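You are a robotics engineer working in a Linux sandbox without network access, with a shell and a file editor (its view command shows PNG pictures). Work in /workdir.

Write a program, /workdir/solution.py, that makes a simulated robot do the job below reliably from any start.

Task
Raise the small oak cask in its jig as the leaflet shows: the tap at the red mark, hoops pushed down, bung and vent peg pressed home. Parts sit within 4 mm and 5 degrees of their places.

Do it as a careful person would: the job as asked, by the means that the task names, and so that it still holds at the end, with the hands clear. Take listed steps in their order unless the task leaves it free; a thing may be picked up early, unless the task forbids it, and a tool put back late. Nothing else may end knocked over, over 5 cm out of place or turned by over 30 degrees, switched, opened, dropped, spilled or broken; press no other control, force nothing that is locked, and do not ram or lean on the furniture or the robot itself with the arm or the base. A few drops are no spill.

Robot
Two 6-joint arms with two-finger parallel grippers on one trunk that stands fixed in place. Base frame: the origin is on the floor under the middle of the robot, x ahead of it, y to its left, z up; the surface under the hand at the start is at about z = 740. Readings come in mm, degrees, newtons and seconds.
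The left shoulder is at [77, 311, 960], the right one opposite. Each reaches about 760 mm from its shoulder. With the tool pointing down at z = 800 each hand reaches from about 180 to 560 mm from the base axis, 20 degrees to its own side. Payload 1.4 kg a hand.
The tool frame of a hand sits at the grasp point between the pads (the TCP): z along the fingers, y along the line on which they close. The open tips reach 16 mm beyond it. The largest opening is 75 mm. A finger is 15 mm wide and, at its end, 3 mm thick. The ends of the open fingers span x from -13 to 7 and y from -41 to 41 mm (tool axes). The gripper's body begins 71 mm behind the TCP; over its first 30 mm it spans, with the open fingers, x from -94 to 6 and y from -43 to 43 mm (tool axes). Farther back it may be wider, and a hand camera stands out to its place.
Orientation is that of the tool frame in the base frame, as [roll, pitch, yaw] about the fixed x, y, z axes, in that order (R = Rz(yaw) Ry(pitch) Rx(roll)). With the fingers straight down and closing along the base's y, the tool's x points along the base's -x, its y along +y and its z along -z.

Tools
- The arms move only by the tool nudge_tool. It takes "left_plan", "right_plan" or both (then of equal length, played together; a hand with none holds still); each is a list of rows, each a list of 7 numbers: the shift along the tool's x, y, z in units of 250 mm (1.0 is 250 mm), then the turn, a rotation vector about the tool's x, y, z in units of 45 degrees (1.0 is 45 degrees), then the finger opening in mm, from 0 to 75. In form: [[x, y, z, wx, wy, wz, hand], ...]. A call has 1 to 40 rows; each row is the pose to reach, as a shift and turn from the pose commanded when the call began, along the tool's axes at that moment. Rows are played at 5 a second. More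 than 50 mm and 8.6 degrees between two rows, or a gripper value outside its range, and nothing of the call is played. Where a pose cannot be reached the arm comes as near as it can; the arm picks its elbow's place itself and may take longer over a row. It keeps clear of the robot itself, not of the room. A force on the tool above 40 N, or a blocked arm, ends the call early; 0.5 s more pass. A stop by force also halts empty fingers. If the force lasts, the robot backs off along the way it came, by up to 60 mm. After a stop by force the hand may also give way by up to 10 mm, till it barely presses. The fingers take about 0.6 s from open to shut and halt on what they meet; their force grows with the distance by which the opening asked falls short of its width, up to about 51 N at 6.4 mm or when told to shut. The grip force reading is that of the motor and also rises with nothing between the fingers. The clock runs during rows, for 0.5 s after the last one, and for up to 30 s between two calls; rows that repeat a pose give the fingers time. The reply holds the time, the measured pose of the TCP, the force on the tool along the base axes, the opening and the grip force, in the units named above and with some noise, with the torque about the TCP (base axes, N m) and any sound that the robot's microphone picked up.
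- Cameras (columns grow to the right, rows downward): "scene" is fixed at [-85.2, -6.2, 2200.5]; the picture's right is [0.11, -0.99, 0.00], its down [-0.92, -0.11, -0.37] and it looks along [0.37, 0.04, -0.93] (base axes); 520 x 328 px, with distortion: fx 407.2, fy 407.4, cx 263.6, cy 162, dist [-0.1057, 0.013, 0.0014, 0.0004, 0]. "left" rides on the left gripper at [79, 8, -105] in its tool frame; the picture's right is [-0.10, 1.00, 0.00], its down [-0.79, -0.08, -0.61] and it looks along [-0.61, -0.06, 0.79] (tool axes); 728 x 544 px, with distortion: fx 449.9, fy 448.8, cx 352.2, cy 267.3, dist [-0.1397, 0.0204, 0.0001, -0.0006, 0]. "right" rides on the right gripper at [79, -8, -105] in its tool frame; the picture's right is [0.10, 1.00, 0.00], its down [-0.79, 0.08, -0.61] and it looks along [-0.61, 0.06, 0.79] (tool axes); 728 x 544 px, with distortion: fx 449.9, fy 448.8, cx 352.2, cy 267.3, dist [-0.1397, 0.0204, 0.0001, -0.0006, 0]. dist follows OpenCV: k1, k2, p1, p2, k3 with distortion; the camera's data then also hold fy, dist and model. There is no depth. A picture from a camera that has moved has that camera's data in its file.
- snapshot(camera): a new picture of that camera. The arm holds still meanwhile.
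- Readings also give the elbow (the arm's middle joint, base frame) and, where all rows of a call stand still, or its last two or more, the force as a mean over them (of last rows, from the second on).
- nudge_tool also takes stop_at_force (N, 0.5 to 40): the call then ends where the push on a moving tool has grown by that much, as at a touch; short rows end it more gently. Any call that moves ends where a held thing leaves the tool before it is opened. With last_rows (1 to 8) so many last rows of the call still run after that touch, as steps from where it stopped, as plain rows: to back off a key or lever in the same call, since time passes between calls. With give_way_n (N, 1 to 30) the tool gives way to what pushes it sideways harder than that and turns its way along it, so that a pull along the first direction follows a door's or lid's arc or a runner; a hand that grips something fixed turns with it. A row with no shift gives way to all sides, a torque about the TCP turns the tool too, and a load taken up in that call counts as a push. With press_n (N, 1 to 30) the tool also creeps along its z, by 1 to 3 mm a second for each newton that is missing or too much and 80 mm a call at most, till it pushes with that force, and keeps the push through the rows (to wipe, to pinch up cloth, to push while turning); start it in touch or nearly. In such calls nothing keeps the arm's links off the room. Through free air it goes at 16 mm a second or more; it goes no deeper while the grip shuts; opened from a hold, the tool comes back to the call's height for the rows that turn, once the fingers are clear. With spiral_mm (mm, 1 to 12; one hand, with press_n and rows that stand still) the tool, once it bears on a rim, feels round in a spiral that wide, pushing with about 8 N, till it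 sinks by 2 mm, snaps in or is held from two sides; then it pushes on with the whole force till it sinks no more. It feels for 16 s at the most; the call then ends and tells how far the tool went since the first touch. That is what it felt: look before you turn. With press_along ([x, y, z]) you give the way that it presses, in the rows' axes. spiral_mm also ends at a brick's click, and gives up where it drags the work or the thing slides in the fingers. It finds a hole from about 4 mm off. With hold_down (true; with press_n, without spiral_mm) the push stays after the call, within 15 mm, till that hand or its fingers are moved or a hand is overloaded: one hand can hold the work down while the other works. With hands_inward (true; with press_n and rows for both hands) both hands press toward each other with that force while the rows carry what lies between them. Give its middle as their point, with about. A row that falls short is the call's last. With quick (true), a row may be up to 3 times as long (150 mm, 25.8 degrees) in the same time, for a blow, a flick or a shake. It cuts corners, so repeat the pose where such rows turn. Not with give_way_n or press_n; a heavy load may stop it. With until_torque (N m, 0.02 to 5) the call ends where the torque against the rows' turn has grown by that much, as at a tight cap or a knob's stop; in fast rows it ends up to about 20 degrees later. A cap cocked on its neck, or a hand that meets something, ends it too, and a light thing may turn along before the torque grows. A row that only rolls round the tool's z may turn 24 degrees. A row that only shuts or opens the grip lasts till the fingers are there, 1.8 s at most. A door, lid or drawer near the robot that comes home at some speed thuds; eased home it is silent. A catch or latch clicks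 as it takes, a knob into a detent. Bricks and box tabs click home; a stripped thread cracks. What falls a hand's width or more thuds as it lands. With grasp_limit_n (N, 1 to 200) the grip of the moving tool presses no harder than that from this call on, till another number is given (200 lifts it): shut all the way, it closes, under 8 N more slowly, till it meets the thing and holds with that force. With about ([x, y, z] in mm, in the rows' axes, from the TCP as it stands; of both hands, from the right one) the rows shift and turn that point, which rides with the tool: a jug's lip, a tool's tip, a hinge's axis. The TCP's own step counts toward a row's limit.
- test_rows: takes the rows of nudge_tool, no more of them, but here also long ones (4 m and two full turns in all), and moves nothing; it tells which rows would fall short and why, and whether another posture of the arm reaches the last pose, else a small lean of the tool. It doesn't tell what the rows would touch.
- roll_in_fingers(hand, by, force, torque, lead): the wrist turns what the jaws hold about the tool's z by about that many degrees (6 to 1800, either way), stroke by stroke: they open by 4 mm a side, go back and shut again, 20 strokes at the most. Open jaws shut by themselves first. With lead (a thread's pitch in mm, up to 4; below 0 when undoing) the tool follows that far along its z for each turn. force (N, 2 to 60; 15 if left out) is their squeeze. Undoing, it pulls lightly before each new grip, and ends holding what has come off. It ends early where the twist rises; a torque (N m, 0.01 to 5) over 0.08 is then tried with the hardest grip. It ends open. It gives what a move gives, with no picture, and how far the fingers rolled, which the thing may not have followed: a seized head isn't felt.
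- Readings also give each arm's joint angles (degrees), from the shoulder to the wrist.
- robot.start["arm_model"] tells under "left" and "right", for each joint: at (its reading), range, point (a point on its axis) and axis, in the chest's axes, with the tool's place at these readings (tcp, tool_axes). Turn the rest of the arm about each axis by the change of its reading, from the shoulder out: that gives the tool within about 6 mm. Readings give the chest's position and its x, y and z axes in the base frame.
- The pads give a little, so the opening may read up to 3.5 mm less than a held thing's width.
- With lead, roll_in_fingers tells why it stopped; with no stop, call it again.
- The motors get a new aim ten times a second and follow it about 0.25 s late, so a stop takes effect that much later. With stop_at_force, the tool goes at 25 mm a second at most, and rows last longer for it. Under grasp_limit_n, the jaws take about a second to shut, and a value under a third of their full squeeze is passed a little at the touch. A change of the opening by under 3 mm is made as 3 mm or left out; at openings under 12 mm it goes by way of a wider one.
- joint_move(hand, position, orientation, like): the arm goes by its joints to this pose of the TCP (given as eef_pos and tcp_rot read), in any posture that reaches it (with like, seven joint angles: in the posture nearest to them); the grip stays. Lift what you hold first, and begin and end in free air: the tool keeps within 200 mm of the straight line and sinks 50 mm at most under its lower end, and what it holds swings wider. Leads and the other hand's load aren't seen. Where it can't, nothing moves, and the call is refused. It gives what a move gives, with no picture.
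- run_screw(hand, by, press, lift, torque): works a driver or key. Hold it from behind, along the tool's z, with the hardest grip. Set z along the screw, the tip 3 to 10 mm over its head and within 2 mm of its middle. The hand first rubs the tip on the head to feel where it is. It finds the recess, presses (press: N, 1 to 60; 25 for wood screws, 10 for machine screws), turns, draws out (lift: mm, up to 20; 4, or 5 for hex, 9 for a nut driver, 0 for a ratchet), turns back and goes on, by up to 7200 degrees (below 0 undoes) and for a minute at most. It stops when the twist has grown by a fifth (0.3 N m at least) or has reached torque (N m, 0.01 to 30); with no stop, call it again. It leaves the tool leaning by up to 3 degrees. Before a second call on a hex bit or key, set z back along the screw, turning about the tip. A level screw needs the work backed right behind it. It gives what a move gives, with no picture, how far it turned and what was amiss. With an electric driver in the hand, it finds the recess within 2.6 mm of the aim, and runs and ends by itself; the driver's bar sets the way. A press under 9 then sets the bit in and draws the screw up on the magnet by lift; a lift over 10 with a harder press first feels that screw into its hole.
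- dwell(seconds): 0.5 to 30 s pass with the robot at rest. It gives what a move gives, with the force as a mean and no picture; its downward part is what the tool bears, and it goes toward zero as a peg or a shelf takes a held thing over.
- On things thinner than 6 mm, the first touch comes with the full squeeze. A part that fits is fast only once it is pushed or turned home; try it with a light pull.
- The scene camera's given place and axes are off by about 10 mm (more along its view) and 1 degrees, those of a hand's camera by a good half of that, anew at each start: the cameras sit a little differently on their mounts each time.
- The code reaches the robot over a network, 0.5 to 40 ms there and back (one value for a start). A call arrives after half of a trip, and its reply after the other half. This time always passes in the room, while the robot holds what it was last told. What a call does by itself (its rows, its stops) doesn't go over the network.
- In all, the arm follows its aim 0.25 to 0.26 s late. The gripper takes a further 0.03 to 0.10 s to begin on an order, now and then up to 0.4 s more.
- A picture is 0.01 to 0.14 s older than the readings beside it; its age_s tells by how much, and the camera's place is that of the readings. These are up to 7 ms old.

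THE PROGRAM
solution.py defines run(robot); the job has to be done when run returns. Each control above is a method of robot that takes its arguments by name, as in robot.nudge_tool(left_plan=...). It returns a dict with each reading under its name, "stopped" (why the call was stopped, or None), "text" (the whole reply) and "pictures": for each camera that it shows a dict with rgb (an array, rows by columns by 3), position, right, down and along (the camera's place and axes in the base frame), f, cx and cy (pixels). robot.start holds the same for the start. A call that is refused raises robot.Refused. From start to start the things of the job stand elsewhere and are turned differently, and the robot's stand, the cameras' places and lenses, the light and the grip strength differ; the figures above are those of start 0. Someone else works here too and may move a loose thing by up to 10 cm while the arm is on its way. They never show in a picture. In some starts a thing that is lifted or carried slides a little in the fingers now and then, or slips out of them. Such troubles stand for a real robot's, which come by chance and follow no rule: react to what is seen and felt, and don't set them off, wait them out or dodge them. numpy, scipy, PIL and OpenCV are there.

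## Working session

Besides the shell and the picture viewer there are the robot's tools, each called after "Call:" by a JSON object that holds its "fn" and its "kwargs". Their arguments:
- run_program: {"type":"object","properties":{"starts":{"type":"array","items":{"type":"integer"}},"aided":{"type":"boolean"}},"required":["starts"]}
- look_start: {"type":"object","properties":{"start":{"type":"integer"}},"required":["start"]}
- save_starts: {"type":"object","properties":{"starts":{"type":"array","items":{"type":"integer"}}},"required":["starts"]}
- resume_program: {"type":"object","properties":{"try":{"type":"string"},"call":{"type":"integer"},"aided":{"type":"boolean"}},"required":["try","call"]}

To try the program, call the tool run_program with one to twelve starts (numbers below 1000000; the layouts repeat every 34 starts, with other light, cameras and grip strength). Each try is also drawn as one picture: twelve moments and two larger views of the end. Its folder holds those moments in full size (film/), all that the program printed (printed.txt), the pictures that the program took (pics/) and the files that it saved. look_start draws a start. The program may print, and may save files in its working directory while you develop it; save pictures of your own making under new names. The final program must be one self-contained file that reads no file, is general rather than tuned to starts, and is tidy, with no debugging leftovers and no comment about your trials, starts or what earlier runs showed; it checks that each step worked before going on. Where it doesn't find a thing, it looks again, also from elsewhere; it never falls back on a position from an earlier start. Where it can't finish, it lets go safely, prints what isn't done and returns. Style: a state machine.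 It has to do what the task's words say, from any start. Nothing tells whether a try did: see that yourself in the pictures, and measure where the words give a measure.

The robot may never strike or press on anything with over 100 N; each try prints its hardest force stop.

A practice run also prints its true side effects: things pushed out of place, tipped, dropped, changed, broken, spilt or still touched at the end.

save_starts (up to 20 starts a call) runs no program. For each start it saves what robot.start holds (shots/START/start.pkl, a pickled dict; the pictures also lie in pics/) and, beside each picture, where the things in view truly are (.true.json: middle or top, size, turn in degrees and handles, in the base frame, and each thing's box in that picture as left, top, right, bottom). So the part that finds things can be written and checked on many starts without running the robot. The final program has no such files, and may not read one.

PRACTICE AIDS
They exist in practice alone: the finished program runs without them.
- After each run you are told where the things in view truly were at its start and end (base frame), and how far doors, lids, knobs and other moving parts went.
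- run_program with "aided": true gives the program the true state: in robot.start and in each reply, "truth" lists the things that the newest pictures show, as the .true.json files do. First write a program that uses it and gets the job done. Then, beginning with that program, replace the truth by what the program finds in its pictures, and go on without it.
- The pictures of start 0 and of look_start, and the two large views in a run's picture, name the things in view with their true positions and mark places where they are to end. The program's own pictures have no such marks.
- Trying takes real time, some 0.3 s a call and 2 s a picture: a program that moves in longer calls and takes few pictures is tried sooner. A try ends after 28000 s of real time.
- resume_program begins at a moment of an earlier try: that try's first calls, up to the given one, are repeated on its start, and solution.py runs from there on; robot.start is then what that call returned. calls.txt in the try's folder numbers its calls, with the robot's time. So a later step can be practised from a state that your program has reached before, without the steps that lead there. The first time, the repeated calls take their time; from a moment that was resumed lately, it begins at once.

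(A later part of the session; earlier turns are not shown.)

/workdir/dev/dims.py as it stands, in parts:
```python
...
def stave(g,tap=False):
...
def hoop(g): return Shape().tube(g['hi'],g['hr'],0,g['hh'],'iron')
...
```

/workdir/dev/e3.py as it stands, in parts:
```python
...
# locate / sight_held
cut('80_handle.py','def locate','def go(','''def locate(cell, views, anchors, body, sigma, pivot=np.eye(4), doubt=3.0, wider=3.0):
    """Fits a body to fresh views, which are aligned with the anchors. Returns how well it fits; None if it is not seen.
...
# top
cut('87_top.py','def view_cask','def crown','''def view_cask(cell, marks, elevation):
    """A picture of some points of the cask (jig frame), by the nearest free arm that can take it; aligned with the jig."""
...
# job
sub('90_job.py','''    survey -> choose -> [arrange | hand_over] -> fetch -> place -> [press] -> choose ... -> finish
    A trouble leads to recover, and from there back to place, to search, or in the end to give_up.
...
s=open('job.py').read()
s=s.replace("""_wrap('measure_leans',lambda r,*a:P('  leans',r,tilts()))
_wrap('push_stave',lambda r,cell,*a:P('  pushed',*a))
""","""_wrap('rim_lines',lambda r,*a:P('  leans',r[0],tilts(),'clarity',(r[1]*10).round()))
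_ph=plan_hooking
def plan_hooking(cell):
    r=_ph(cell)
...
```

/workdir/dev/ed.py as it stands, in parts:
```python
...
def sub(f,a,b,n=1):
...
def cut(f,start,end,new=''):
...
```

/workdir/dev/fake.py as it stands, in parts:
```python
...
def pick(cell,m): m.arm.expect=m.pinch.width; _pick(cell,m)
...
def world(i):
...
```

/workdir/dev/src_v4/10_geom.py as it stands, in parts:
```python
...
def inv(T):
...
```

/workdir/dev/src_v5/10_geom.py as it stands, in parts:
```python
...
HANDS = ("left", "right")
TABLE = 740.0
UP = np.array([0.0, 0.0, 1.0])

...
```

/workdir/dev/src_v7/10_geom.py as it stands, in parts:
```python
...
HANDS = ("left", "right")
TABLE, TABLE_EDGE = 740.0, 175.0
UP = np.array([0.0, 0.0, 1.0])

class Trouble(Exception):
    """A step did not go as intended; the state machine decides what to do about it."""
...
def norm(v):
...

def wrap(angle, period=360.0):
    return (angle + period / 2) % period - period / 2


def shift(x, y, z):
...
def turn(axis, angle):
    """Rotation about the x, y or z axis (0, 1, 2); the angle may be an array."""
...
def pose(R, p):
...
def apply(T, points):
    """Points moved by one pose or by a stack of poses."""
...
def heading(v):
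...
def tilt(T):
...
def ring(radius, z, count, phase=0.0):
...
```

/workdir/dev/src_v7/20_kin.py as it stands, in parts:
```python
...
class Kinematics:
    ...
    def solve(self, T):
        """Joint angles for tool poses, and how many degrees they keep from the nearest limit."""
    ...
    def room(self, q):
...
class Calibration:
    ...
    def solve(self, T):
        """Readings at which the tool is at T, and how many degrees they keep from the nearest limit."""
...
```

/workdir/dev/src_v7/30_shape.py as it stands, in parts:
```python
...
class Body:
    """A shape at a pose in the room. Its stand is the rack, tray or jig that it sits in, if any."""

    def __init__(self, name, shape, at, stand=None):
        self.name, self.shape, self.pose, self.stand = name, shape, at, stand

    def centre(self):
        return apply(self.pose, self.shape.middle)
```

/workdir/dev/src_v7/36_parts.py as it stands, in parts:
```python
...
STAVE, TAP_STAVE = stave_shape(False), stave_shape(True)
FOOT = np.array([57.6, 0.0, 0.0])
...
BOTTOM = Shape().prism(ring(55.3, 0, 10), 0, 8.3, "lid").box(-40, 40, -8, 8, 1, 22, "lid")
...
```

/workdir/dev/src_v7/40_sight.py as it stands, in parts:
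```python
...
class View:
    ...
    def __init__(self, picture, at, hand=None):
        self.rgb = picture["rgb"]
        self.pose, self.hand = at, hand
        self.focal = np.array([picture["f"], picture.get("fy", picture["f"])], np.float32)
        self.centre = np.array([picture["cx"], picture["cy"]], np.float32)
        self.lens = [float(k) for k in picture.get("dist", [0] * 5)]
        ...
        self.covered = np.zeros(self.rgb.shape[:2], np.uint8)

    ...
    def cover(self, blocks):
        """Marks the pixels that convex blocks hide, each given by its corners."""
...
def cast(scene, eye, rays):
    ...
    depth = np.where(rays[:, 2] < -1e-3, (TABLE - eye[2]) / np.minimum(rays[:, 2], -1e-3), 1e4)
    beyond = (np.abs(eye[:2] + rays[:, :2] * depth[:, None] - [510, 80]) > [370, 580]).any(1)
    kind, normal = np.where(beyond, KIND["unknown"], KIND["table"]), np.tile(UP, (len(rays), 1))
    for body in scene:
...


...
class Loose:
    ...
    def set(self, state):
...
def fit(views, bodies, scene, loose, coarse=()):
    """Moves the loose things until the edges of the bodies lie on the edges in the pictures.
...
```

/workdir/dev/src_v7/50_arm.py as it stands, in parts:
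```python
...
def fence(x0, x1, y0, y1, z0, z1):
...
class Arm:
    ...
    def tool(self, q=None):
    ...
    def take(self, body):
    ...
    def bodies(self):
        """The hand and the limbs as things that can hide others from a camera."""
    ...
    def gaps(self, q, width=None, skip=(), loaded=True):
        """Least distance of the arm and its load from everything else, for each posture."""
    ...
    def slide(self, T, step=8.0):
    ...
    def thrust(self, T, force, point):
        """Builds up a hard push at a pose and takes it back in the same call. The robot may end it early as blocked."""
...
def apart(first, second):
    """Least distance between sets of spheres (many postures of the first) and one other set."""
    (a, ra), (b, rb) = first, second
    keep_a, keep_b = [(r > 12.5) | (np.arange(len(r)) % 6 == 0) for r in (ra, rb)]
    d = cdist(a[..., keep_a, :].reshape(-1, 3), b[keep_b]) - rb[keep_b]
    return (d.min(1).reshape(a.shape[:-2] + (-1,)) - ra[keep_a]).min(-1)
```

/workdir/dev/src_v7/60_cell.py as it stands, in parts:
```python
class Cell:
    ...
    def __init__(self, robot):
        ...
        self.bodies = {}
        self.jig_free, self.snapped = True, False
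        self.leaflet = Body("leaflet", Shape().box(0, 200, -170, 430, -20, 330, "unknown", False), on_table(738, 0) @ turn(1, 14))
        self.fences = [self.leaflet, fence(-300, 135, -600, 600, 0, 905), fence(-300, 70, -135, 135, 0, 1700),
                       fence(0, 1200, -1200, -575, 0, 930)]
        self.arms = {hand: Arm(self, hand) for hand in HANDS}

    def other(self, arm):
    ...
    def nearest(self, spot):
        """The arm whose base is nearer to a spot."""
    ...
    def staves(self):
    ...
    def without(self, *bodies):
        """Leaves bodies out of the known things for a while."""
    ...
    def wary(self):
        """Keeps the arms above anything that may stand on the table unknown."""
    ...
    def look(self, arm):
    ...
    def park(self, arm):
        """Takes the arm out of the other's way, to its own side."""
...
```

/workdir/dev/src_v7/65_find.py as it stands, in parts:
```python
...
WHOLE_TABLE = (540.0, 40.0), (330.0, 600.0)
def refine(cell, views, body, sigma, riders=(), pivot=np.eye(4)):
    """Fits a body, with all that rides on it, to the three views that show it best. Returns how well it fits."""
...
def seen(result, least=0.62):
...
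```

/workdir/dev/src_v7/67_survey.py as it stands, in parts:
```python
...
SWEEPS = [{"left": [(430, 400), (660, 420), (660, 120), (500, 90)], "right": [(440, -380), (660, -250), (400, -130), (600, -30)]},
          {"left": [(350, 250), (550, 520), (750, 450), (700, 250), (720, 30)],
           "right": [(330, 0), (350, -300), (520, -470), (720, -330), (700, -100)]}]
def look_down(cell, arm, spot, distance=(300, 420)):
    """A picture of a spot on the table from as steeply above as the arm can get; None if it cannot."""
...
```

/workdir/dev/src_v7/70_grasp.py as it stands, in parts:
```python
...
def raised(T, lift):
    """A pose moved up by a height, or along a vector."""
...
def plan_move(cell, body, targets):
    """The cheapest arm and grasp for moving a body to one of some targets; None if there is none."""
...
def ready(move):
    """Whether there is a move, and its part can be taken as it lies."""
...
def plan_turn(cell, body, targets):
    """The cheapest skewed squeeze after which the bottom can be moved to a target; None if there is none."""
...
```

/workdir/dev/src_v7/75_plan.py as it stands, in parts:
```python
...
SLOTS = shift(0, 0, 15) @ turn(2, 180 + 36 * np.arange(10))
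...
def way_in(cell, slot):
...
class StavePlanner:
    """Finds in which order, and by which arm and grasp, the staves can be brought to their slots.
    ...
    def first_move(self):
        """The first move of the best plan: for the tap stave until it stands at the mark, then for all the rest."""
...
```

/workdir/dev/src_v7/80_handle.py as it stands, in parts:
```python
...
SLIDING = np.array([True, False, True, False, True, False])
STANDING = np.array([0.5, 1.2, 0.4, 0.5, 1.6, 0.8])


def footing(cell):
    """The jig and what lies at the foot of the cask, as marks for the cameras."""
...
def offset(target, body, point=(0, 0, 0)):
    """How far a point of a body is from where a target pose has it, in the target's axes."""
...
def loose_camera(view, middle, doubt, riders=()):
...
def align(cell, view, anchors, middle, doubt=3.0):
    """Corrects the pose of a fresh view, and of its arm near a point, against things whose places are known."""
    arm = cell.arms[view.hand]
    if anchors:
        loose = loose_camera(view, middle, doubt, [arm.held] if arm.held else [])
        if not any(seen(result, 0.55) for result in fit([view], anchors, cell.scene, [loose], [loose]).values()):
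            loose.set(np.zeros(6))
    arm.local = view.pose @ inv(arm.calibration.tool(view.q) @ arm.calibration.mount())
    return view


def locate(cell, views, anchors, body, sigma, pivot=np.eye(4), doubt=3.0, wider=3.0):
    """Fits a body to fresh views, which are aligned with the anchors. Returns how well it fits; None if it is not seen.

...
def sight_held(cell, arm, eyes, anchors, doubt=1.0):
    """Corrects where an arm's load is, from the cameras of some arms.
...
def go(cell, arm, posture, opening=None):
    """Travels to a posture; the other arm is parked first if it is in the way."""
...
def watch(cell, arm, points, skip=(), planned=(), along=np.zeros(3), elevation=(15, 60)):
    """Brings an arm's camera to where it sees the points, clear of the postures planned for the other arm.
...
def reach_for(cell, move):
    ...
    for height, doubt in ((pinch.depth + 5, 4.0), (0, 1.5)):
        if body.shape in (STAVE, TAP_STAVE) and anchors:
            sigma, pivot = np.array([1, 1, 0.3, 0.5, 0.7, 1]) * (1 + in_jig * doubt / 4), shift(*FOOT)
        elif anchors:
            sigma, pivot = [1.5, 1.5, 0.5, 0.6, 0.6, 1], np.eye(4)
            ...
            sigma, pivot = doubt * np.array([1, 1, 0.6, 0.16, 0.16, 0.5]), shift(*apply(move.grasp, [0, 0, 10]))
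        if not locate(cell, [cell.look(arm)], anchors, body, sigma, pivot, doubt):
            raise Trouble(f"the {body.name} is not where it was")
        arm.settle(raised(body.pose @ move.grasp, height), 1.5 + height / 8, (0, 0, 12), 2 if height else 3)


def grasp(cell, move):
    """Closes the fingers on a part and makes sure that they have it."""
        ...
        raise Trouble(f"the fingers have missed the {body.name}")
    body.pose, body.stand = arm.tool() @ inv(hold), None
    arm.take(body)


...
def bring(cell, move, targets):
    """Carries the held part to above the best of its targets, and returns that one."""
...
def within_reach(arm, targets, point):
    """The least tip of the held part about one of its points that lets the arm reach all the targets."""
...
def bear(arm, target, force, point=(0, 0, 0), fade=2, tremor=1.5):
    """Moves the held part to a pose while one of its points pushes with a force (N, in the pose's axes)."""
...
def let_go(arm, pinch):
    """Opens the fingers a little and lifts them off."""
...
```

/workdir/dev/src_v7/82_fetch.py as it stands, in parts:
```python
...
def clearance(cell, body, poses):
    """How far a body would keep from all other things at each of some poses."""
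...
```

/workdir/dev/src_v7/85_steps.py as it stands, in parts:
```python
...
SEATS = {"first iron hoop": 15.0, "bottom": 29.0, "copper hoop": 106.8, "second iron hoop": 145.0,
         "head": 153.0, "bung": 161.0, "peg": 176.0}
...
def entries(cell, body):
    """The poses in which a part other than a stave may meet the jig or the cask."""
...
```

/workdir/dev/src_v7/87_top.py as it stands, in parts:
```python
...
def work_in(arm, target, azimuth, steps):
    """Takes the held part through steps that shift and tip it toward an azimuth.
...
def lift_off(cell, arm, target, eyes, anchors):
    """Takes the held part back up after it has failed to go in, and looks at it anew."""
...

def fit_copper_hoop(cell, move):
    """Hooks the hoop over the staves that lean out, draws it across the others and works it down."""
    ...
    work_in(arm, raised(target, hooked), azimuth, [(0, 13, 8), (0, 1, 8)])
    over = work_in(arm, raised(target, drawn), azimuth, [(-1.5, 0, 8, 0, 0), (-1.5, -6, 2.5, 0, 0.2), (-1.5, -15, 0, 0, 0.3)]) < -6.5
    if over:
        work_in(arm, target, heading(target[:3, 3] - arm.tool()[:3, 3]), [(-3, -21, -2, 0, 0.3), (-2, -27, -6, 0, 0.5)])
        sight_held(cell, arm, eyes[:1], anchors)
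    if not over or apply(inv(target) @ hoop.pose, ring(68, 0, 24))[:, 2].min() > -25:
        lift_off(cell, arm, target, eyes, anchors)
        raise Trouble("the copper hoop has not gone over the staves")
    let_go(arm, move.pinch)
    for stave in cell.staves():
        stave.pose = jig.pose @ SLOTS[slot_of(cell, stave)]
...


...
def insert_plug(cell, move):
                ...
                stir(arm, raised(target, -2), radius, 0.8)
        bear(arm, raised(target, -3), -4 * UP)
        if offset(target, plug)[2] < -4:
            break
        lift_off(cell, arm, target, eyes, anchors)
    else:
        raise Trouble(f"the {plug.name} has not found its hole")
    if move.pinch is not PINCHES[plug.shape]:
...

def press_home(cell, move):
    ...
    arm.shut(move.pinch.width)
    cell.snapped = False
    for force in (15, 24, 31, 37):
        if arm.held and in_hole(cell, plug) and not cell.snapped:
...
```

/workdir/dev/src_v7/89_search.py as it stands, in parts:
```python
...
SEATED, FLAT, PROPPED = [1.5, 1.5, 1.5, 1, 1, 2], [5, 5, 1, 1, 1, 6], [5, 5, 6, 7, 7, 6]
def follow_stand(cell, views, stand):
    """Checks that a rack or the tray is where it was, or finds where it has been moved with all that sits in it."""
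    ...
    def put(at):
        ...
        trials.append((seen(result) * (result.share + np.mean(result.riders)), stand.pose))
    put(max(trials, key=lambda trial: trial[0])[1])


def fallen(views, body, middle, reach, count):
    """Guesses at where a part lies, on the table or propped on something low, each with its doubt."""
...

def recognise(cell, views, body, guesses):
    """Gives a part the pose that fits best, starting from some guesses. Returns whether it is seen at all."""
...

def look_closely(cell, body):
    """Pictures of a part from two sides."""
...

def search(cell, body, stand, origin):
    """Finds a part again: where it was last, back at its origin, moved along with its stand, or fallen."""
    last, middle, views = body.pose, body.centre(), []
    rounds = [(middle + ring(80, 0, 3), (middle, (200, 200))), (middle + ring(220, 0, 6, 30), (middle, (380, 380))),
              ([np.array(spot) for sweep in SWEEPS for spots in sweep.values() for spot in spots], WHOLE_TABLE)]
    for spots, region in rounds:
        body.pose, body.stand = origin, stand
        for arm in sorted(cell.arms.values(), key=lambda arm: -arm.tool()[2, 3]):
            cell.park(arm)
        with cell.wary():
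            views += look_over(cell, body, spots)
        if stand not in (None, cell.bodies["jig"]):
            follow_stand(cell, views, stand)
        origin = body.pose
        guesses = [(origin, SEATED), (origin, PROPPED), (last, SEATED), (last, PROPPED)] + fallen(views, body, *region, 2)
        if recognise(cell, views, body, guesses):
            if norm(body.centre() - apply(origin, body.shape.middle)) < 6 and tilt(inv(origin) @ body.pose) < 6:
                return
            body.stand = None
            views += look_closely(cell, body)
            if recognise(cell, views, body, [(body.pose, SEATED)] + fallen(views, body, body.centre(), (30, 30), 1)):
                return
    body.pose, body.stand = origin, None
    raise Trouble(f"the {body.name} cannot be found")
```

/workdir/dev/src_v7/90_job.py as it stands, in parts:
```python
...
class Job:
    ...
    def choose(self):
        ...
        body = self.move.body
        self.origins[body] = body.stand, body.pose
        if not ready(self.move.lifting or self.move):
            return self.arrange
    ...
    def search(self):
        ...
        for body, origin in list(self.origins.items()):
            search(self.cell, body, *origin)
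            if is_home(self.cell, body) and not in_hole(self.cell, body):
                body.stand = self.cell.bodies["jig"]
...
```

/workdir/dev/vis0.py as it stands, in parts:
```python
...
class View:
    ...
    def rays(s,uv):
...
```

```bash
cd /workdir/dev; for r in 047_start0 047_start5 048_start34 048_start41 048_start47; do echo $r; grep -E "leans|hooking" ../runs/$r/log.txt | cut -c1-170; done
```

```text
047_start0
[609 1173s 79s]   leans [6.2 5.6 0.  0.8 0.  0.  0.6 0.6 1.  1.4] 57-1000000
047_start5
[526 1073s 71s]   leans [3.2 4.6 0.  4.2 0.8 0.8 0.  0.  0.6 0.6] 3524000000
[536 1102s 73s]   leans [3.  5.  2.4 4.4 1.  1.  0.2 0.6 0.  0.2] 3524000000
[546 1125s 74s]   leans [3.4 4.6 1.8 3.6 0.2 1.  0.8 0.8 0.8 0.8] 3524000000
[724 1490s 87s]   leans [0.  0.4 0.6 0.  6.2 4.8 0.6 1.4 0.4 0. ] 0006540110
[734 1518s 89s]   leans [4.2 0.  0.8 3.8 2.8 0.8 0.4 1.  0.4 0. ] 5003200110
[745 1540s 90s]   leans [4.6 0.  0.  2.  2.  0.2 1.  2.  1.4 0.6] 5003200110
048_start34
[575 1291s 131s]   leans [0.  3.6 1.  3.  0.6 2.4 1.4 0.  0.  0.8] 3302021000 clarity [ 3.  2.  2.  4.  5. -0.  4.  5.  3.  2.]
[578 1299s 131s]   leans [4.  3.8 1.  2.6 0.4 2.6 0.  0.6 0.8 0. ] 3302021000 clarity [ 3.  4.  4.  6.  6.  5. -0.  4.  3. -0.]
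[601 1349s 134s]   hooking slot 1.8 [ -8. -15.   0.] [3. 2. 0.]
048_start41
[500 1077s 103s]   leans [0.  0.  4.  7.2 1.2 4.6 3.2 0.2 1.  2.8] 0---022003 clarity [ 2.  0.  0. -0.  1.  0.  4.  5.  4.  5.]
[504 1090s 103s]   leans [0.4 1.6 0.  0.  0.8 2.6 2.8 1.  1.4 0. ] 0---022003 clarity [ 3.  0. -0.  0.  3.  5.  5.  4.  4.  0.]
[613 1309s 117s]   leans [2.8 0.2 0.4 0.  4.2 7.  0.4 0.  0.2 0.2] 3005320000 clarity [8. 6. 3. 0. 4. 0. 4. 4. 4. 6.]
[616 1314s 117s]   leans [3.  0.6 0.6 0.  3.6 2.4 0.6 0.6 0.2 0. ] 3005320000 clarity [5. 5. 4. 0. 5. 5. 4. 5. 4. 0.]
[619 1323s 118s]   leans [2.8 0.2 1.  6.4 0.  0.  5.4 0.4 0.  0.2] 3005320000 clarity [ 6.  4.  4.  4. -0.  0.  0.  2.  4.  6.]
[665 1423s 125s]   hooking slot 3.8 [ 16. -16.   0.] [-4.  1.  0.]
[686 1473s 126s]   leans [4.8 0.  1.  4.8 3.  1.8 0.8 0.2 0.2 0.2] 5204220000 clarity [6. 5. 1. 0. 4. 2. 4. 5. 7. 6.]
[689 1477s 127s]   leans [6.2 0.  0.8 3.6 2.8 0.  0.4 0.  0.  0. ] 5204220000 clarity [4. 5. 5. 5. 5. 0. 3. 4. 2. 2.]
[702 1506s 128s]   hooking slot 9.8 [-12.   1.   0.] [ 2. -4.  0.]
048_start47
[385 797s 57s]   leans [2.2 0.  0.  0.  2.6 4.8 0.4 3.2 0.2 0. ] 2---240200 clarity [ 4.  0. -0. -0.  5.  6.  4.  4.  5.  4.]
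[498 1014s 69s]   leans [3.2 0.  0.8 4.4 0.8 7.4 0.4 0.  0.  0.2] 4003010000 clarity [ 4. -0.  2.  1.  4.  1.  4.  5.  6.  5.]
[502 1025s 70s]   leans [3.8 0.8 0.4 3.6 0.6 1.8 0.  0.2 0.4 0.8] 4003010000 clarity [ 4.  4.  4.  5.  5.  5. -0.  5.  2.  5.]
[526 1073s 72s]   hooking slot 3.8 [ 7. -8.  0.] [-4.  0.  0.]
[542 1111s 73s]   leans [4.4 0.6 0.  0.2 0.6 0.  0.  0.2 0.4 0.4] 4000000000 clarity [ 4.  4.  4.  4.  5.  6. -0.  4.  5.  5.]
[544 1112s 74s]   leans [4.4 0.6 0.  0.2 0.4 0.  0.  0.2 0.4 0.6] 4000000000 clarity [ 4.  4.  4.  4.  5.  6. -0.  4.  5.  5.]
[547 1117s 74s]   leans [0.  0.  0.  0.  0.8 0.6 0.6 0.6 0.  0. ] 4000000000 clarity [-0. -0. -0. -0.  4.  5.  6.  3.  4.  4.]
[558 1136s 75s]   hooking slot 9.8 [-13.   2.   0.] [1. 0. 0.]
[577 1180s 77s]   leans [3.8 0.4 0.  0.2 0.4 0.2 0.  0.8 0.2 0.6] 4010000000 clarity [ 4.  4.  4.  4.  5.  6. -0.  4.  5.  5.]
[579 1182s 77s]   leans [3.8 0.4 0.  0.2 0.4 0.2 0.  0.2 0.  0.4] 4010000000 clarity [ 5.  4.  4.  4.  5.  6. -0.  4.  4.  5.]
[582 1187s 78s]   leans [0.  0.  0.  0.  0.8 0.6 0.6 0.6 0.  0. ] 4010000000 clarity [-0. -0. -0. -0.  4.  5.  5.  3.  4. -0.]
[593 1205s 79s]   hooking slot 0.8 [-12.  -6.   0.] [1. 1. 0.]
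[659 1344s 87s]   hooking slot 0.8 [-12.  -6.   0.] [1. 1. 0.]
```

```bash
cd /workdir/dev; cat > e1.py <<'E'
from ed import *
# 1 plug
sub('87_top.py','''        bear(arm, raised(target, -3), -4 * UP)
        if offset(target, plug)[2] < -4:
            break
''','''        bear(arm, raised(target, -3), -4 * UP)
        if offset(target, plug)[2] > -6:
            arm.thrust(raised(target, -4) @ inv(arm.grip), -15 * UP, arm.grip[:3, 3])
        if cell.snapped or offset(target, plug)[2] < -5:
            break
''')
sub('87_top.py','''    cell.snapped = False
    for force''','''    for force''')
sub('90_job.py','''        self.origins[body] = body.stand, body.pose
''','''        self.origins[body], cell.snapped = (body.stand, body.pose), False
''')
# 2 rack staves
sub('80_handle.py','''    """Corrects the pose of a fresh view, and of its arm near a point, against things whose places are known."""
    arm = cell.arms[view.hand]
    if anchors:
        loose = loose_camera(view, middle, doubt, [arm.held] if arm.held else [])
        if not any(seen(result, 0.55) for result in fit([view], anchors, cell.scene, [loose], [loose]).values()):
            loose.set(np.zeros(6))
''','''    """Corrects the pose of a fresh view, and of its arm near a point, against things whose places are known.

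    The view is marked as astray if they should show in it but do not.
    """
    arm = cell.arms[view.hand]
    if anchors:
        loose = loose_camera(view, middle, doubt, [arm.held] if arm.held else [])
        results = fit([view], anchors, cell.scene, [loose], [loose]).values()
        if not any(seen(result, 0.55) for result in results):
            loose.set(np.zeros(6))
            view.astray = any(result.count > 12 for result in results)
''')
sub('40_sight.py','''        self.pose, self.hand = at, hand
''','''        self.pose, self.hand, self.astray = at, hand, False
''')
sub('80_handle.py','''        if body.shape in (STAVE, TAP_STAVE) and anchors:
            sigma, pivot = np.array([1, 1, 0.3, 0.5, 0.7, 1]) * (1 + in_jig * doubt / 4), shift(*FOOT)
''','''        if body.shape in (STAVE, TAP_STAVE) and anchors:
            sigma, pivot = (1 + doubt / 4) * IN_GROOVE if in_jig else IN_SOCKET, shift(*FOOT)
''')
sub('80_handle.py','''STANDING = np.array([0.5, 1.2, 0.4, 0.5, 1.6, 0.8])
''','''STANDING = np.array([0.5, 1.2, 0.4, 0.5, 1.6, 0.8])
IN_GROOVE = np.array([1, 1, 0.3, 0.5, 0.7, 1])
IN_SOCKET = np.array([0.8, 1, 0.3, 0.5, 0.7, 0.2])
''')
sub('80_handle.py','''        if not locate(cell, [cell.look(arm)], anchors, body, sigma, pivot, doubt):
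            raise Trouble(f"the {body.name} is not where it was")
''','''        view = cell.look(arm)
        if not locate(cell, [view], anchors, body, sigma, pivot, doubt) or view.astray and not in_jig and body.stand is not cell.refound:
            raise Trouble(f"the {body.name} is not where it was")
''')
sub('80_handle.py','''    body.pose, body.stand = arm.tool() @ inv(hold), None
''','''    body.pose, body.stand, cell.refound = arm.tool() @ inv(hold), None, None
''')
sub('60_cell.py','self.jig_free, self.snapped = True, False','self.jig_free, self.snapped, self.refound = True, False, None')
# 3 search
sub('30_shape.py','''    """A shape at a pose in the room. Its stand is the rack, tray or jig that it sits in, if any."""

    def __init__(self, name, shape, at, stand=None):
        self.name, self.shape, self.pose, self.stand = name, shape, at, stand
''','''    """A shape at a pose in the room.

    Its stand is the rack, tray or jig that it sits in, if any; its berth is its first stand and its pose in that.
    """

    def __init__(self, name, shape, at, stand=None):
        self.name, self.shape, self.pose, self.stand = name, shape, at, stand
        self.berth = stand and (stand, inv(stand.pose) @ at)
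''')
sub('10_geom.py','''TABLE, TABLE_EDGE = 740.0, 175.0
''','''TABLE = 740.0
''')
sub('10_geom.py','''def wrap(''','''def off_table(points):
    return (np.abs(points[..., :2] - [510, 80]) > [370, 580]).any(-1)


def wrap(''')
sub('40_sight.py','''    beyond = (np.abs(eye[:2] + rays[:, :2] * depth[:, None] - [510, 80]) > [370, 580]).any(1)
''','''    beyond = off_table(eye + rays * depth[:, None])
''')
sub('89_search.py','''    put(max(trials, key=lambda trial: trial[0])[1])
''','''    put(max(trials, key=lambda trial: trial[0])[1])
    cell.refound = stand
''')
cut('89_search.py','def recognise(','def look_closely(','''def recognise(cell, views, body, likely, guesses):
    """Gives a part the pose that fits best, starting from likely poses and mere guesses. Returns whether it is seen."""
    best, least = None, 0.0
    starts = [(at, sigma, True) for at in likely for sigma in (SEATED, PROPPED)] + [(*guess, False) for guess in guesses]
    with cell.without(body):
        for at, sigma, is_likely in starts:
            trial = Body(body.name, body.shape, at)
            result = refine(cell, views, trial, sigma, pivot=inv(at) @ shift(*trial.centre()))
            merit = result.overall - 0.03 * (sigma is PROPPED) + 0.1 * (sigma is SEATED)
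            astray = apply(trial.pose, body.shape.corners)[:, 2].min() < TABLE - 5 or off_table(trial.centre())
            known = any(norm(other.centre() - trial.centre()) < 6 for other in cell.bodies.values())
            clash = not is_likely and clearance(cell, trial, trial.pose[None])[0] < -6
            if seen(result) and result.overall > 0.55 and merit > least and not (astray or known or clash):
                best, least = trial.pose, merit
    body.pose = body.pose if best is None else best
    return best is not None


def look_over(cell, spots):
    """Pictures of some spots from above."""
    views = []
    for arm in sorted(cell.arms.values(), key=lambda arm: -arm.tool()[2, 3]):
        cell.park(arm)
    with cell.wary():
        for arm in cell.arms.values():
            views += filter(None, (look_down(cell, arm, spot) for spot in spots if cell.nearest(spot) is arm))
            cell.park(arm)
    return views


def mask_likes(cell, views, body):
    """Covers in some views the known things that look like a part."""
    likes = [other for other in cell.bodies.values() if other is not body and other.shape in (STAVE, TAP_STAVE, body.shape)]
    for view in views:
        view.cover(apply(other.pose, other.shape.corners) for other in likes)


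''')
cut('89_search.py','def search(',None,'''def search(cell, body, stand, origin):
    """Finds a part again: where it was last, back at its origin or in its berth, moved along with its stand, or fallen."""
    middle, earlier, views = body.centre(), [body.pose], []
    if stand is None and body.berth:
        earlier.append(origin)
        stand, origin = body.berth[0], body.berth[0].pose @ body.berth[1]
    rounds = [(middle + ring(80, 0, 3), (middle, (200, 200))), (middle + ring(220, 0, 6, 30), (middle, (380, 380))),
              ([np.array(spot) for sweep in SWEEPS for spots in sweep.values() for spot in spots], WHOLE_TABLE)]
    for spots, region in rounds:
        body.pose, body.stand = origin, stand
        views += look_over(cell, spots)
        if stand not in (None, cell.bodies["jig"]):
            follow_stand(cell, views, stand)
        origin = body.pose
        mask_likes(cell, views, body)
        if recognise(cell, views, body, [origin, *earlier], fallen(views, body, *region, 3)):
            if norm(body.centre() - apply(origin, body.shape.middle)) < 6 and tilt(inv(origin) @ body.pose) < 6:
                return
            body.stand = None
            views += look_closely(cell, body)
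            if recognise(cell, views, body, [body.pose], fallen(views, body, body.centre(), (30, 30), 1)):
                return
    raise Trouble(f"the {body.name} cannot be found")
''')
sub('90_job.py','''            search(self.cell, body, *origin)
''','''            last = body.pose
            try:
                search(self.cell, body, *origin)
            except Exception:
                body.pose, body.stand = last, None
                raise
''')
# 4 self-collision
sub('60_cell.py','''        self.fences = [self.leaflet, fence(-300, 135, -600, 600, 0, 905), fence(-300, 70, -135, 135, 0, 1700),
                       fence(0, 1200, -1200, -575, 0, 930)]
''','''        self.fences = [self.leaflet, fence(0, 1200, -1200, -575, 0, 930), fence(-300, 168, -600, 600, 0, 880),
                       fence(-300, 120, -340, 340, 0, 990), fence(-300, 95, -160, 160, 0, 1700)]
''')
sub('50_arm.py','''    """Least distance between sets of spheres (many postures of the first) and one other set."""
    (a, ra), (b, rb) = first, second
    keep_a, keep_b = [(r > 12.5) | (np.arange(len(r)) % 6 == 0) for r in (ra, rb)]
''','''    """Least distance between one arm's spheres, in many postures, and the other's; the robot wants a berth round the large ones."""
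    (a, ra), (b, rb) = [(points, radii + 10 * (radii > 15)) for points, radii in (first, second)]
    keep_a, keep_b = [(r > 12.5) | (np.arange(len(r)) % 5 == 0) for r in (ra, rb)]
''')
# 5 copper
sub('87_top.py','''    over = work_in(arm, raised(target, drawn), azimuth, [(-1.5, 0, 8, 0, 0), (-1.5, -6, 2.5, 0, 0.2), (-1.5, -15, 0, 0, 0.3)]) < -6.5
    if over:
        work_in(arm, target, heading(target[:3, 3] - arm.tool()[:3, 3]), [(-3, -21, -2, 0, 0.3), (-2, -27, -6, 0, 0.5)])
        sight_held(cell, arm, eyes[:1], anchors)
    if not over or apply(inv(target) @ hoop.pose, ring(68, 0, 24))[:, 2].min() > -25:
        lift_off(cell, arm, target, eyes, anchors)
''','''    over = work_in(arm, raised(target, drawn), azimuth, [(-1.5, 0, 8, 0, 0), (-1.5, -6, 2.5, 0, 0.2), (-1.5, -15, 0, 0, 0.3)]) < -6.5
    for side, depth in ways_down(cell, arm) if over else ():
        work_in(arm, target, side, [(3, 6 - depth, 2, 0, 0.3), (2, -depth, 6, 0, 0.5)])
        sight_held(cell, arm, eyes[:1], anchors)
        if apply(inv(target) @ hoop.pose, ring(68, 0, 24))[:, 2].min() < -25:
            break
    else:
        lift_off(cell, arm, target, eyes, anchors)
''')
sub('87_top.py','''def fit_copper_hoop(''','''def ways_down(cell, arm):
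    """Azimuths and depths at which to lower the copper hoop past the staves' ledges: by the fingers, or aslant.

    The tap draws its stave outward, so that side is avoided.
    """
    jig = cell.bodies["jig"].pose
    fingers = heading(arm.tool()[:3, 3] - jig[:3, 3])
    from_tap = wrap(fingers - heading(-jig[:, 0]))
    ways = [(fingers, 27), (fingers + np.copysign(70, from_tap), 24)]
    return ways if abs(from_tap) > 55 else ways[::-1]


def fit_copper_hoop(''')
E
python e1.py; grep -n "TABLE_EDGE" src/*; sed -i 's/_wrap(.recognise.,lambda r,cell,v,b,g:/_wrap("recognise",lambda r,cell,v,b,l,g:/' job.py; cat build.py; cat t33.py; sed -n 1,200p fake.py | head -120
```

```text
import glob,sys,os
parts=[f for f in sorted(glob.glob('/workdir/dev/src/*.py'))]
s=''.join(open(f).read() for f in parts)
for x in sys.argv[1:]: s+='\n\n'+open('/workdir/dev/'+x).read()
compile(s,'solution.py','exec'); open('/workdir/solution.py','w').write(s); print(len(s.splitlines()),'lines')
from fake import *
import fake
rng=np.random.default_rng(int(sys.argv[1]))
for trial in range(int(sys.argv[2])):
    i=int(rng.integers(34)); cell=world(i); B=cell.bodies; jig=B['jig']; jig.pose=on_table(490 if jig.pose[0,3]<525 else 540,90)
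    B['first iron hoop'].pose=jig.pose@shift(0,0,15); B['bottom'].pose=jig.pose@shift(0,0,29)@turn(2,90); B['bottom'].stand=B['first iron hoop'].stand=jig
    n=int(rng.integers(0,10))
    for _ in range(n):
        m=StavePlanner(cell).first_move(); m.body.pose=jig.pose@SLOTS[m.slot]; m.body.stand=jig
    m=StavePlanner(cell).first_move(); b=m.body; c=b.centre(); b.stand=None
    while True:
        way=FALLEN[b.shape][rng.choice(4,p=[.4,.4,.1,.1])]
        b.pose=on_table(*(c[:2]+rng.normal(size=2)*90),rng.uniform(0,360))@resting(b.shape,*way)
        if clearance(cell,b,b.pose[None])[0]>3 and b.centre()[0]>230 and -520<b.centre()[1]<640: break
    out=[]; t=time.time(); c=b.centre()
    for step in range(16):
        try: m=StavePlanner(cell).first_move()
        except Trouble as e: out.append('NOPLAN'); break
        if m.lifting:
            L=m.lifting
            if not ready(L):
                s=plan_shift(cell,L)
                if s:
                    k=cheapest(s.arm,b,s.pinch,s.hold[None],np.zeros(1),s.spots)[2]; b.pose=s.spots[k]; out.append('shift'); continue
                out.append('SHOVE'); 
                try: shove(cell,b)
                except Trouble as e: out.append('NOSHOVE'); break
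                for a in cell.arms.values(): a.opening=a.width=75; cell.park(a)
                continue
            out.append('%s%s%d=>%s%d>%d(%.1f)'%(L.arm.hand[0],'EB'[L.pinch is BY_BELLY],np.degrees(np.arccos(np.clip(-(b.pose@L.grasp)[2,2],-1,1))).round(),m.arm.hand[0],np.degrees(np.arccos(-m.grasp[2,2])).round(),m.slot,L.cost))
            b.pose=jig.pose@SLOTS[m.slot]; b.stand=jig; break
        m.body.pose=jig.pose@SLOTS[m.slot]; m.body.stand=jig; out.append('.')
    print(i,n,b.shape is TAP_STAVE,way,c[:2].round(),' '.join(out),round(time.time()-t),flush=True)
"""dry run: a robot that follows its commands exactly; no pictures"""
import world as W, core, sys, numpy as np, time
from core import *
G=core.__dict__
class Fake:
    def __init__(s,cell): s.cell=cell; s.clock=0; s.start=cell.robot.start
def send(self,commands,opening=None,**o):
    if opening is not None: self.opening=float(np.clip(opening,0,75))
    self.command=np.array(commands[-1]); self.q=self.command-self.sag; self.cell.robot.clock+=0.5+0.2*len(commands)
    self.width=self.opening if self.opening>1 else getattr(self,'expect',0); self.carry()
Arm.shut=lambda s,w,o=0,squeeze=200:s.send([s.command]*5,o)
G["PEEK"]=lambda *a:None
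Arm.send=send; Arm.deflection=lambda s,f,p,q:np.zeros(6)
from collections import defaultdict
def look(cell,arm): cell.robot.clock+=1.2
Cell.look=look
G['locate']=lambda *a,**k:True
G['align']=lambda *a,**k:None
_bear=G['bear']
G['bear']=lambda arm,t,f,*a,**k:_bear(arm,raised(t,-3*(f[0]<0)),f,*a,**k)
_pick=G['pick']
def pick(cell,m): m.arm.expect=m.pinch.width; _pick(cell,m)
G['pick']=pick
def world(i):
    cell=W.world(i); cell.robot=Fake(cell)
    for a in cell.arms.values(): a.command=a.q.copy()
    for o,n in (('iron 1','first iron hoop'),('iron 2','second iron hoop'),('copper','copper hoop')):
        cell.bodies[n]=cell.bodies.pop(o); cell.bodies[n].name=n
    for n in ('bung','peg'): cell.bodies[n].stand=cell.bodies['tray']
    return cell
if __name__=='__main__':
  for i in map(int,sys.argv[1:]):
    cell=world(i); jig=cell.bodies['jig']; B=cell.bodies; t=time.time(); out=[]
    B['first iron hoop'].pose=jig.pose@shift(0,0,15); B['bottom'].pose=jig.pose@shift(0,0,29)@turn(2,90); B['bottom'].stand=B['first iron hoop'].stand=jig
    try:
        while any(s.stand is not jig for s in cell.staves()):
            m=StavePlanner(cell).first_move(); out.append('%s%s%d>%d'%(m.arm.hand[0],'fst'[STAVE_PINCHES.index(m.pinch)],np.degrees(np.arccos(-m.grasp[2,2])).round(),m.slot))
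            pick(cell,m); stand_in_slot(cell,m.arm,m.pinch,m.slot)
    except Trouble as e: out.append('FAIL '+str(e))
    print(i,' '.join(out),round(cell.robot.clock),round(time.time()-t),flush=True)
```

```bash
cd /workdir/dev; cat > e2.py <<'E'
from ed import *
sub('89_search.py','def recognise(cell, views, body, likely, guesses):','def recognise(cell, views, body, likely, guesses, favourite=None):')
sub('89_search.py','+ 0.1 * (sigma is SEATED)','+ 0.1 * (at is favourite and sigma is SEATED)')
sub('89_search.py','fallen(views, body, *region, 3)):','fallen(views, body, *region, 3), origin):')
E
python e2.py; sed -i 's/_wrap("recognise",lambda r,cell,v,b,l,g:/_wrap("recognise",lambda r,cell,v,b,l,g,*a:/' job.py; cat core.py | head -30
cat > t42.py <<'E'
from fake import *
import fake
for i in map(int,sys.argv[1:]):
    cell=world(i); B=cell.bodies; jig=B['jig']; out=[]; t=time.time()
    for a in cell.arms.values(): cell.park(a)
    def eyes(m,marks,planned,*a):
        return 'W' if watch(cell,cell.other(m.arm),marks,[m.body],planned,*a) else 'noW'
    def one(n):
        b=B[n]; m=plan_move(cell,b,entries(cell,b))
        if not ready(m) and b.shape is BOTTOM:
            tm=plan_turn(cell,b,entries(cell,b)); out.append('turn' if tm else 'NOTURN')
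            if tm: b.pose=b.pose@tm.grasp@inv(tm.hold); m=plan_move(cell,b,entries(cell,b))
        if not ready(m): out.append('NOT-READY:'+n+str(m and round(m.cost)))
        else:
            m.arm.expect=m.pinch.width
            try:
                pick(cell,m); tg=bring(cell,m,entries(cell,b)); w=''
                if n not in ('first iron hoop','bottom'):
                    marks=apply(tg,np.r_[ring(b.shape.half[0]+2,1,8),ring(b.shape.half[0]+2,12,8)])
                    w=eyes(m,marks,[m.arm.q,m.arm.calibration.solve(raised(tg,-10)@inv(m.arm.grip))[0]],m.arm.tool()[:3,1],(25,65))
                let_go(m.arm,m.pinch); out.append('%s:%s%.0f%s'%(n[:3],m.arm.hand[0],m.cost,w))
            except Trouble as e: out.append('TROUBLE %s %s'%(n,e)); m.arm.take(None)
        b.pose=jig.pose@shift(0,0,SEATS[n])@turn(2,90); b.stand=jig
    one('first iron hoop'); one('bottom')
    try:
        while any(s.stand is not jig for s in cell.staves()):
            m=StavePlanner(cell).first_move(); arm=m.arm; pick(cell,m); stave=m.body
            seat, way = jig.pose @ SLOTS[m.slot], way_in(cell, m.slot)
            stations = seat @ shift(*np.array([way * [1.5, 1.5, 1], way, [6, 0, 27], [0, 0, 0]]).T)
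            planned, room = arm.calibration.solve(stations @ within_reach(arm, stations[1:], FOOT) @ inv(arm.grip))
            first = 0 if room[0] > 8 and arm.gaps(planned[:1], skip=[cell.other(arm)])[0] > 6 else 1
            go(cell, arm, planned[first])
            marks = np.r_[apply(stave.pose, [(62, y, z) for y in (-17, 17) for z in (0, 5, 60, 135)]),apply(seat, [(66, y, 22) for y in (-25, 0, 25)]), apply(jig.pose, ring(100, 14, 4, 45))]
            w=eyes(m,marks,planned[first:],1.5*arm.tool()[:3,1])
            arm.slide(stations[3]@within_reach(arm, stations[2:], FOOT)@inv(arm.grip)); let_go(arm,m.pinch); stave.pose=seat; stave.stand=jig
            out.append('%s%d%s'%(arm.hand[0],m.slot,'' if w=='W' else '!'))
    except Trouble as e: out.append('FAIL '+str(e))
    for n in ('copper hoop','second iron hoop','head','bung','peg'): one(n)
    print(i,' '.join(out),round(time.time()-t),flush=True)
E
(python t42.py $(seq 0 2 33) > /tmp/a.txt 2>&1 &) ; timeout 570 python t42.py $(seq 1 2 33); cat /tmp/a.txt
```

```text
"""dev: load the source parts into this namespace"""
import glob as _g, os as _o, pickle, sys, time
for _f in sorted(_g.glob('/workdir/dev/src/*.py')):
    if not _o.path.basename(_f).startswith('99'): exec(compile(open(_f).read(),_f,'exec'))
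np.set_printoptions(precision=2,suppress=True,linewidth=220)
sys.path.insert(0,'/workdir/dev')
from sheet import sheet, gam
def overlay(view,bodies,scene,scale=1,crop=None,g=0.7,meas=True):
    im=gam(view.rgb[:,:,::-1],g); im=cv2.resize(im,None,fx=scale,fy=scale,interpolation=cv2.INTER_CUBIC); P=[]
    for b in bodies:
        e=expect(view,b,scene)
        if len(e.points)<2: continue
        measure(e,5); w=shares(e.offset,e.strength,1.2).sum(1); P.append(e.pixels)
        for p,ww,f in zip(e.pixels,w,e.firm):
            c=((0,255,0) if f else (255,200,0)) if ww>0.5 else ((255,0,255) if f else (0,0,255))
            cv2.circle(im,tuple((((p+0.5)*scale-0.5)*16).round().astype(int)),int(12*max(1,scale/2)),c,-1,cv2.LINE_AA,4)
    if crop and P:
        c=(np.concatenate(P).min(0)+np.concatenate(P).max(0))/2*scale
        x0=int(np.clip(c[0]-crop[0]/2,0,max(0,im.shape[1]-crop[0]))); y0=int(np.clip(c[1]-crop[1]/2,0,max(0,im.shape[0]-crop[1])))
        im=im[y0:y0+crop[1],x0:x0+crop[0]]
    return im
Traceback (most recent call last):
  File "/workdir/dev/t42.py", line 24, in <module>
    one('first iron hoop'); one('bottom')
    ~~~^^^^^^^^^^^^^^^^^^^
  File "/workdir/dev/t42.py", line 17, in one
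    pick(cell,m); tg=bring(cell,m,entries(cell,b)); w=''
    ~~~~^^^^^^^^
  File "/workdir/dev/fake.py", line 22, in pick
    def pick(cell,m): m.arm.expect=m.pinch.width; _pick(cell,m)
                                                  ~~~~~^^^^^^^^
  File "/workdir/dev/src/80_handle.py", line 165, in pick
    grasp(cell, move)
    ~~~~~^^^^^^^^^^^^
  File "/workdir/dev/src/80_handle.py", line 146, in grasp
    reach_for(cell, move)
    ~~~~~~~~~^^^^^^^^^^^^
  File "/workdir/dev/src/80_handle.py", line 138, in reach_for
    if not locate(cell, [view], anchors, body, sigma, pivot, doubt) or view.astray and not in_jig and body.stand is not cell.refound:
                                                                       ^^^^^^^^^^^
AttributeError: 'NoneType' object has no attribute 'astray'Traceback (most recent call last):
  File "/workdir/dev/t42.py", line 24, in <module>
    one('first iron hoop'); one('bottom')
    ~~~^^^^^^^^^^^^^^^^^^^
  File "/workdir/dev/t42.py", line 17, in one
    pick(cell,m); tg=bring(cell,m,entries(cell,b)); w=''
    ~~~~^^^^^^^^
  File "/workdir/dev/fake.py", line 22, in pick
    def pick(cell,m): m.arm.expect=m.pinch.width; _pick(cell,m)
                                                  ~~~~~^^^^^^^^
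  File "/workdir/dev/src/80_handle.py", line 165, in pick
    grasp(cell, move)
    ~~~~~^^^^^^^^^^^^
  File "/workdir/dev/src/80_handle.py", line 146, in grasp
    reach_for(cell, move)
    ~~~~~~~~~^^^^^^^^^^^^
  File "/workdir/dev/src/80_handle.py", line 138, in reach_for
    if not locate(cell, [view], anchors, body, sigma, pivot, doubt) or view.astray and not in_jig and body.stand is not cell.refound:
                                                                       ^^^^^^^^^^^
AttributeError: 'NoneType' object has no attribute 'astray'
```

```bash
cd /workdir/dev; sed -i 's/^def look(cell,arm): cell.robot.clock+=1.2/def look(cell,arm): cell.robot.clock+=1.2; return SimpleNamespace(astray=False)/' fake.py; export OMP_NUM_THREADS=1 OPENBLAS_NUM_THREADS=1
(timeout 560 python t42.py $(seq 0 2 33) > /tmp/a.txt 2>&1 &) ; timeout 560 python t42.py $(seq 1 2 33); sleep 5; cat /tmp/a.txt
```

```text
1 fir:l2 turn bot:l3 l0 r9 l6 l5 r4 r3 l8 l7 l1 l2 cop:r3W sec:l3W hea:r3W bun:r3W peg:r3W 35
3 fir:l2 turn bot:l3 r0 r4 l5 l6 r3 l9 l8 l7 l2 l1 cop:r3W sec:l2W hea:r3W bun:r3W peg:r3W 28
5 fir:l3 turn bot:l3 r0 r3 r4 l9 l8 l5 l6 l7 l3 l2 l1 cop:r3W sec:l2W hea:r2W bun:r3W peg:r2W 28
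7 fir:l2 turn bot:r4 r0 r2 r4 r9 r8 l7 l5 l6 l3 l1 l2 cop:r3W sec:l3W hea:r3W bun:r3W peg:r3W 42
9 fir:l2 bot:l4 r0 r8 l5 r2 r4 r9 l6 l8 l7 l3 l1 l2 cop:r3W sec:l2W hea:r3W bun:r3W peg:r3W 29
11 fir:l3 turn bot:l3 r0 r4 l5 l6 r3 l9 l8 l7 l2 l1 cop:r3W sec:l4W hea:r3W bun:r3W peg:r3W 28
13 fir:l3 turn bot:r3 l0 r4 l8 l7 l5 l6 l3 l1 l2 r9 cop:r3W sec:l2W hea:r3W bun:r3W peg:r3W 31
15 fir:l3 turn bot:l3 l0 r3 l5 l2 r4 r9 l8 l6 l7 l3 l2 l1 cop:r4W sec:l3W hea:r3W bun:r3W peg:r3W 26
17 fir:l3 turn bot:l4 l0 l6 l5 l3 r4 l9 l6 l7 l8 l1 l3 l2 NOT-READY:copper hoop61 sec:l3W hea:l3W bun:r4W TROUBLE peg the right arm cannot follow a straight way 26
19 fir:l3 turn bot:l3 l0 r4 l5 r9 l6 l8 l7 l3 l1 l2 cop:r3W sec:l2W hea:r3W bun:r3W peg:r3W 26
21 fir:l3 NOTURN NOT-READY:bottom61 l0 l3 l5 l3 r4 l6 l7 l9 l8 l3 l2 l1 NOT-READY:copper hoop61 sec:l3W hea:l4W NOT-READY:bung61 NOT-READY:peg62 26
23 fir:l2 turn bot:l4 l0 l3 l5 r4 l6 r3 l9 l8 l7 l2 l1 cop:r4W sec:l3W hea:r4W bun:r3W peg:r3W 26
25 fir:l3 turn bot:r4 l0 r3 l5 r4 r9 l6 l8 l7 l3 l2 l1 cop:r3W sec:l2W hea:r3W bun:r3W peg:r3W 26
27 fir:l3 NOTURN NOT-READY:bottom61 l0 l3 l5 l3 r4 l6 r3 l9 l8 l7 l2 l1 cop:r5W sec:l3W hea:r4W bun:r4W peg:r4W 27
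29 fir:l2 turn bot:l3 l0 r4 l5 l6 r3 r9 l8 l7 l1 l2 cop:r3W sec:l3W hea:r3W bun:r3W peg:r3W 27
31 fir:l3 turn bot:l3 l0 l3 l5 l6 l2 r4 l7 r8 l3 r9 l2 l1 cop:r3W sec:l2W hea:r3W bun:r3W peg:r3W 36
33 fir:l3 turn bot:l3 l0 l3 l5 l3 r4 r9 l6 l8 l7 l3 l1 l2 cop:r3W sec:l3W hea:r3W bun:r3W peg:r3W 32
0 fir:l2 turn bot:l3 l0 r3 r4 l9 l8 l5 l6 l7 l1 l3 l2 cop:r3W sec:l2W hea:r3W bun:r3W peg:r3W 29
2 fir:l2 turn bot:l4 l0 l3 l5 l3 r4 r9 l6 l8 l7 l3 l2 l1 cop:r3W sec:l2W hea:r3W bun:r3W peg:r3W 26
4 fir:l3 NOTURN NOT-READY:bottom61 l0 l3 l5 l6 l3 r4 r9 l7 l8 l3 l1 l2 cop:r4W sec:l2W hea:l3W bun:r4W peg:r4W 31
6 fir:l3 NOTURN NOT-READY:bottom61 l0 l3 l5 l2 r4 l6 l7 l3 l2 l1 r8 r9 NOT-READY:copper hoop61 sec:l2W hea:r4W bun:r3W peg:r3W 32
Traceback (most recent call last):
  File "/workdir/dev/t42.py", line 38, in <module>
    for n in ('copper hoop','second iron hoop','head','bung','peg'): one(n)
                                                                     ~~~^^^
  File "/workdir/dev/t42.py", line 9, in one
    b=B[n]; m=plan_move(cell,b,entries(cell,b))
              ~~~~~~~~~^^^^^^^^^^^^^^^^^^^^^^^^
  File "/workdir/dev/src/70_grasp.py", line 150, in plan_move
    cost, hold, _ = cheapest(arm, body, pinch, pinch.holds[able], costs[able], targets)
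                    ~~~~~~~~^^^^^^^^^^^^^^^^^^^^^^^^^^^^^^^^^^^^^^^^^^^^^^^^^^^^^^^^^^^
  File "/workdir/dev/src/70_grasp.py", line 107, in cheapest
    costs += np.maximum(40 + (tools - targets[:, None])[..., :3, 3] @ turn(2, plan_hooking(arm.cell)[0])[:3, 0], 0) / 8
                                                                              ~~~~~~~~~~~~^^^^^^^^^^
  File "/workdir/dev/src/70_grasp.py", line 93, in plan_hooking
    spans = [cdist(shifts, points).max(1) for points in (tops[toward > -0.05], np.where(toward[:, None] > 0.3, 61 * unit(tops), tops))]
             ~~~~~~~~~~~~~~~~~~~~~~~~~^^^
ValueError: zero-size array to reduction operation maximum which has no identity
```

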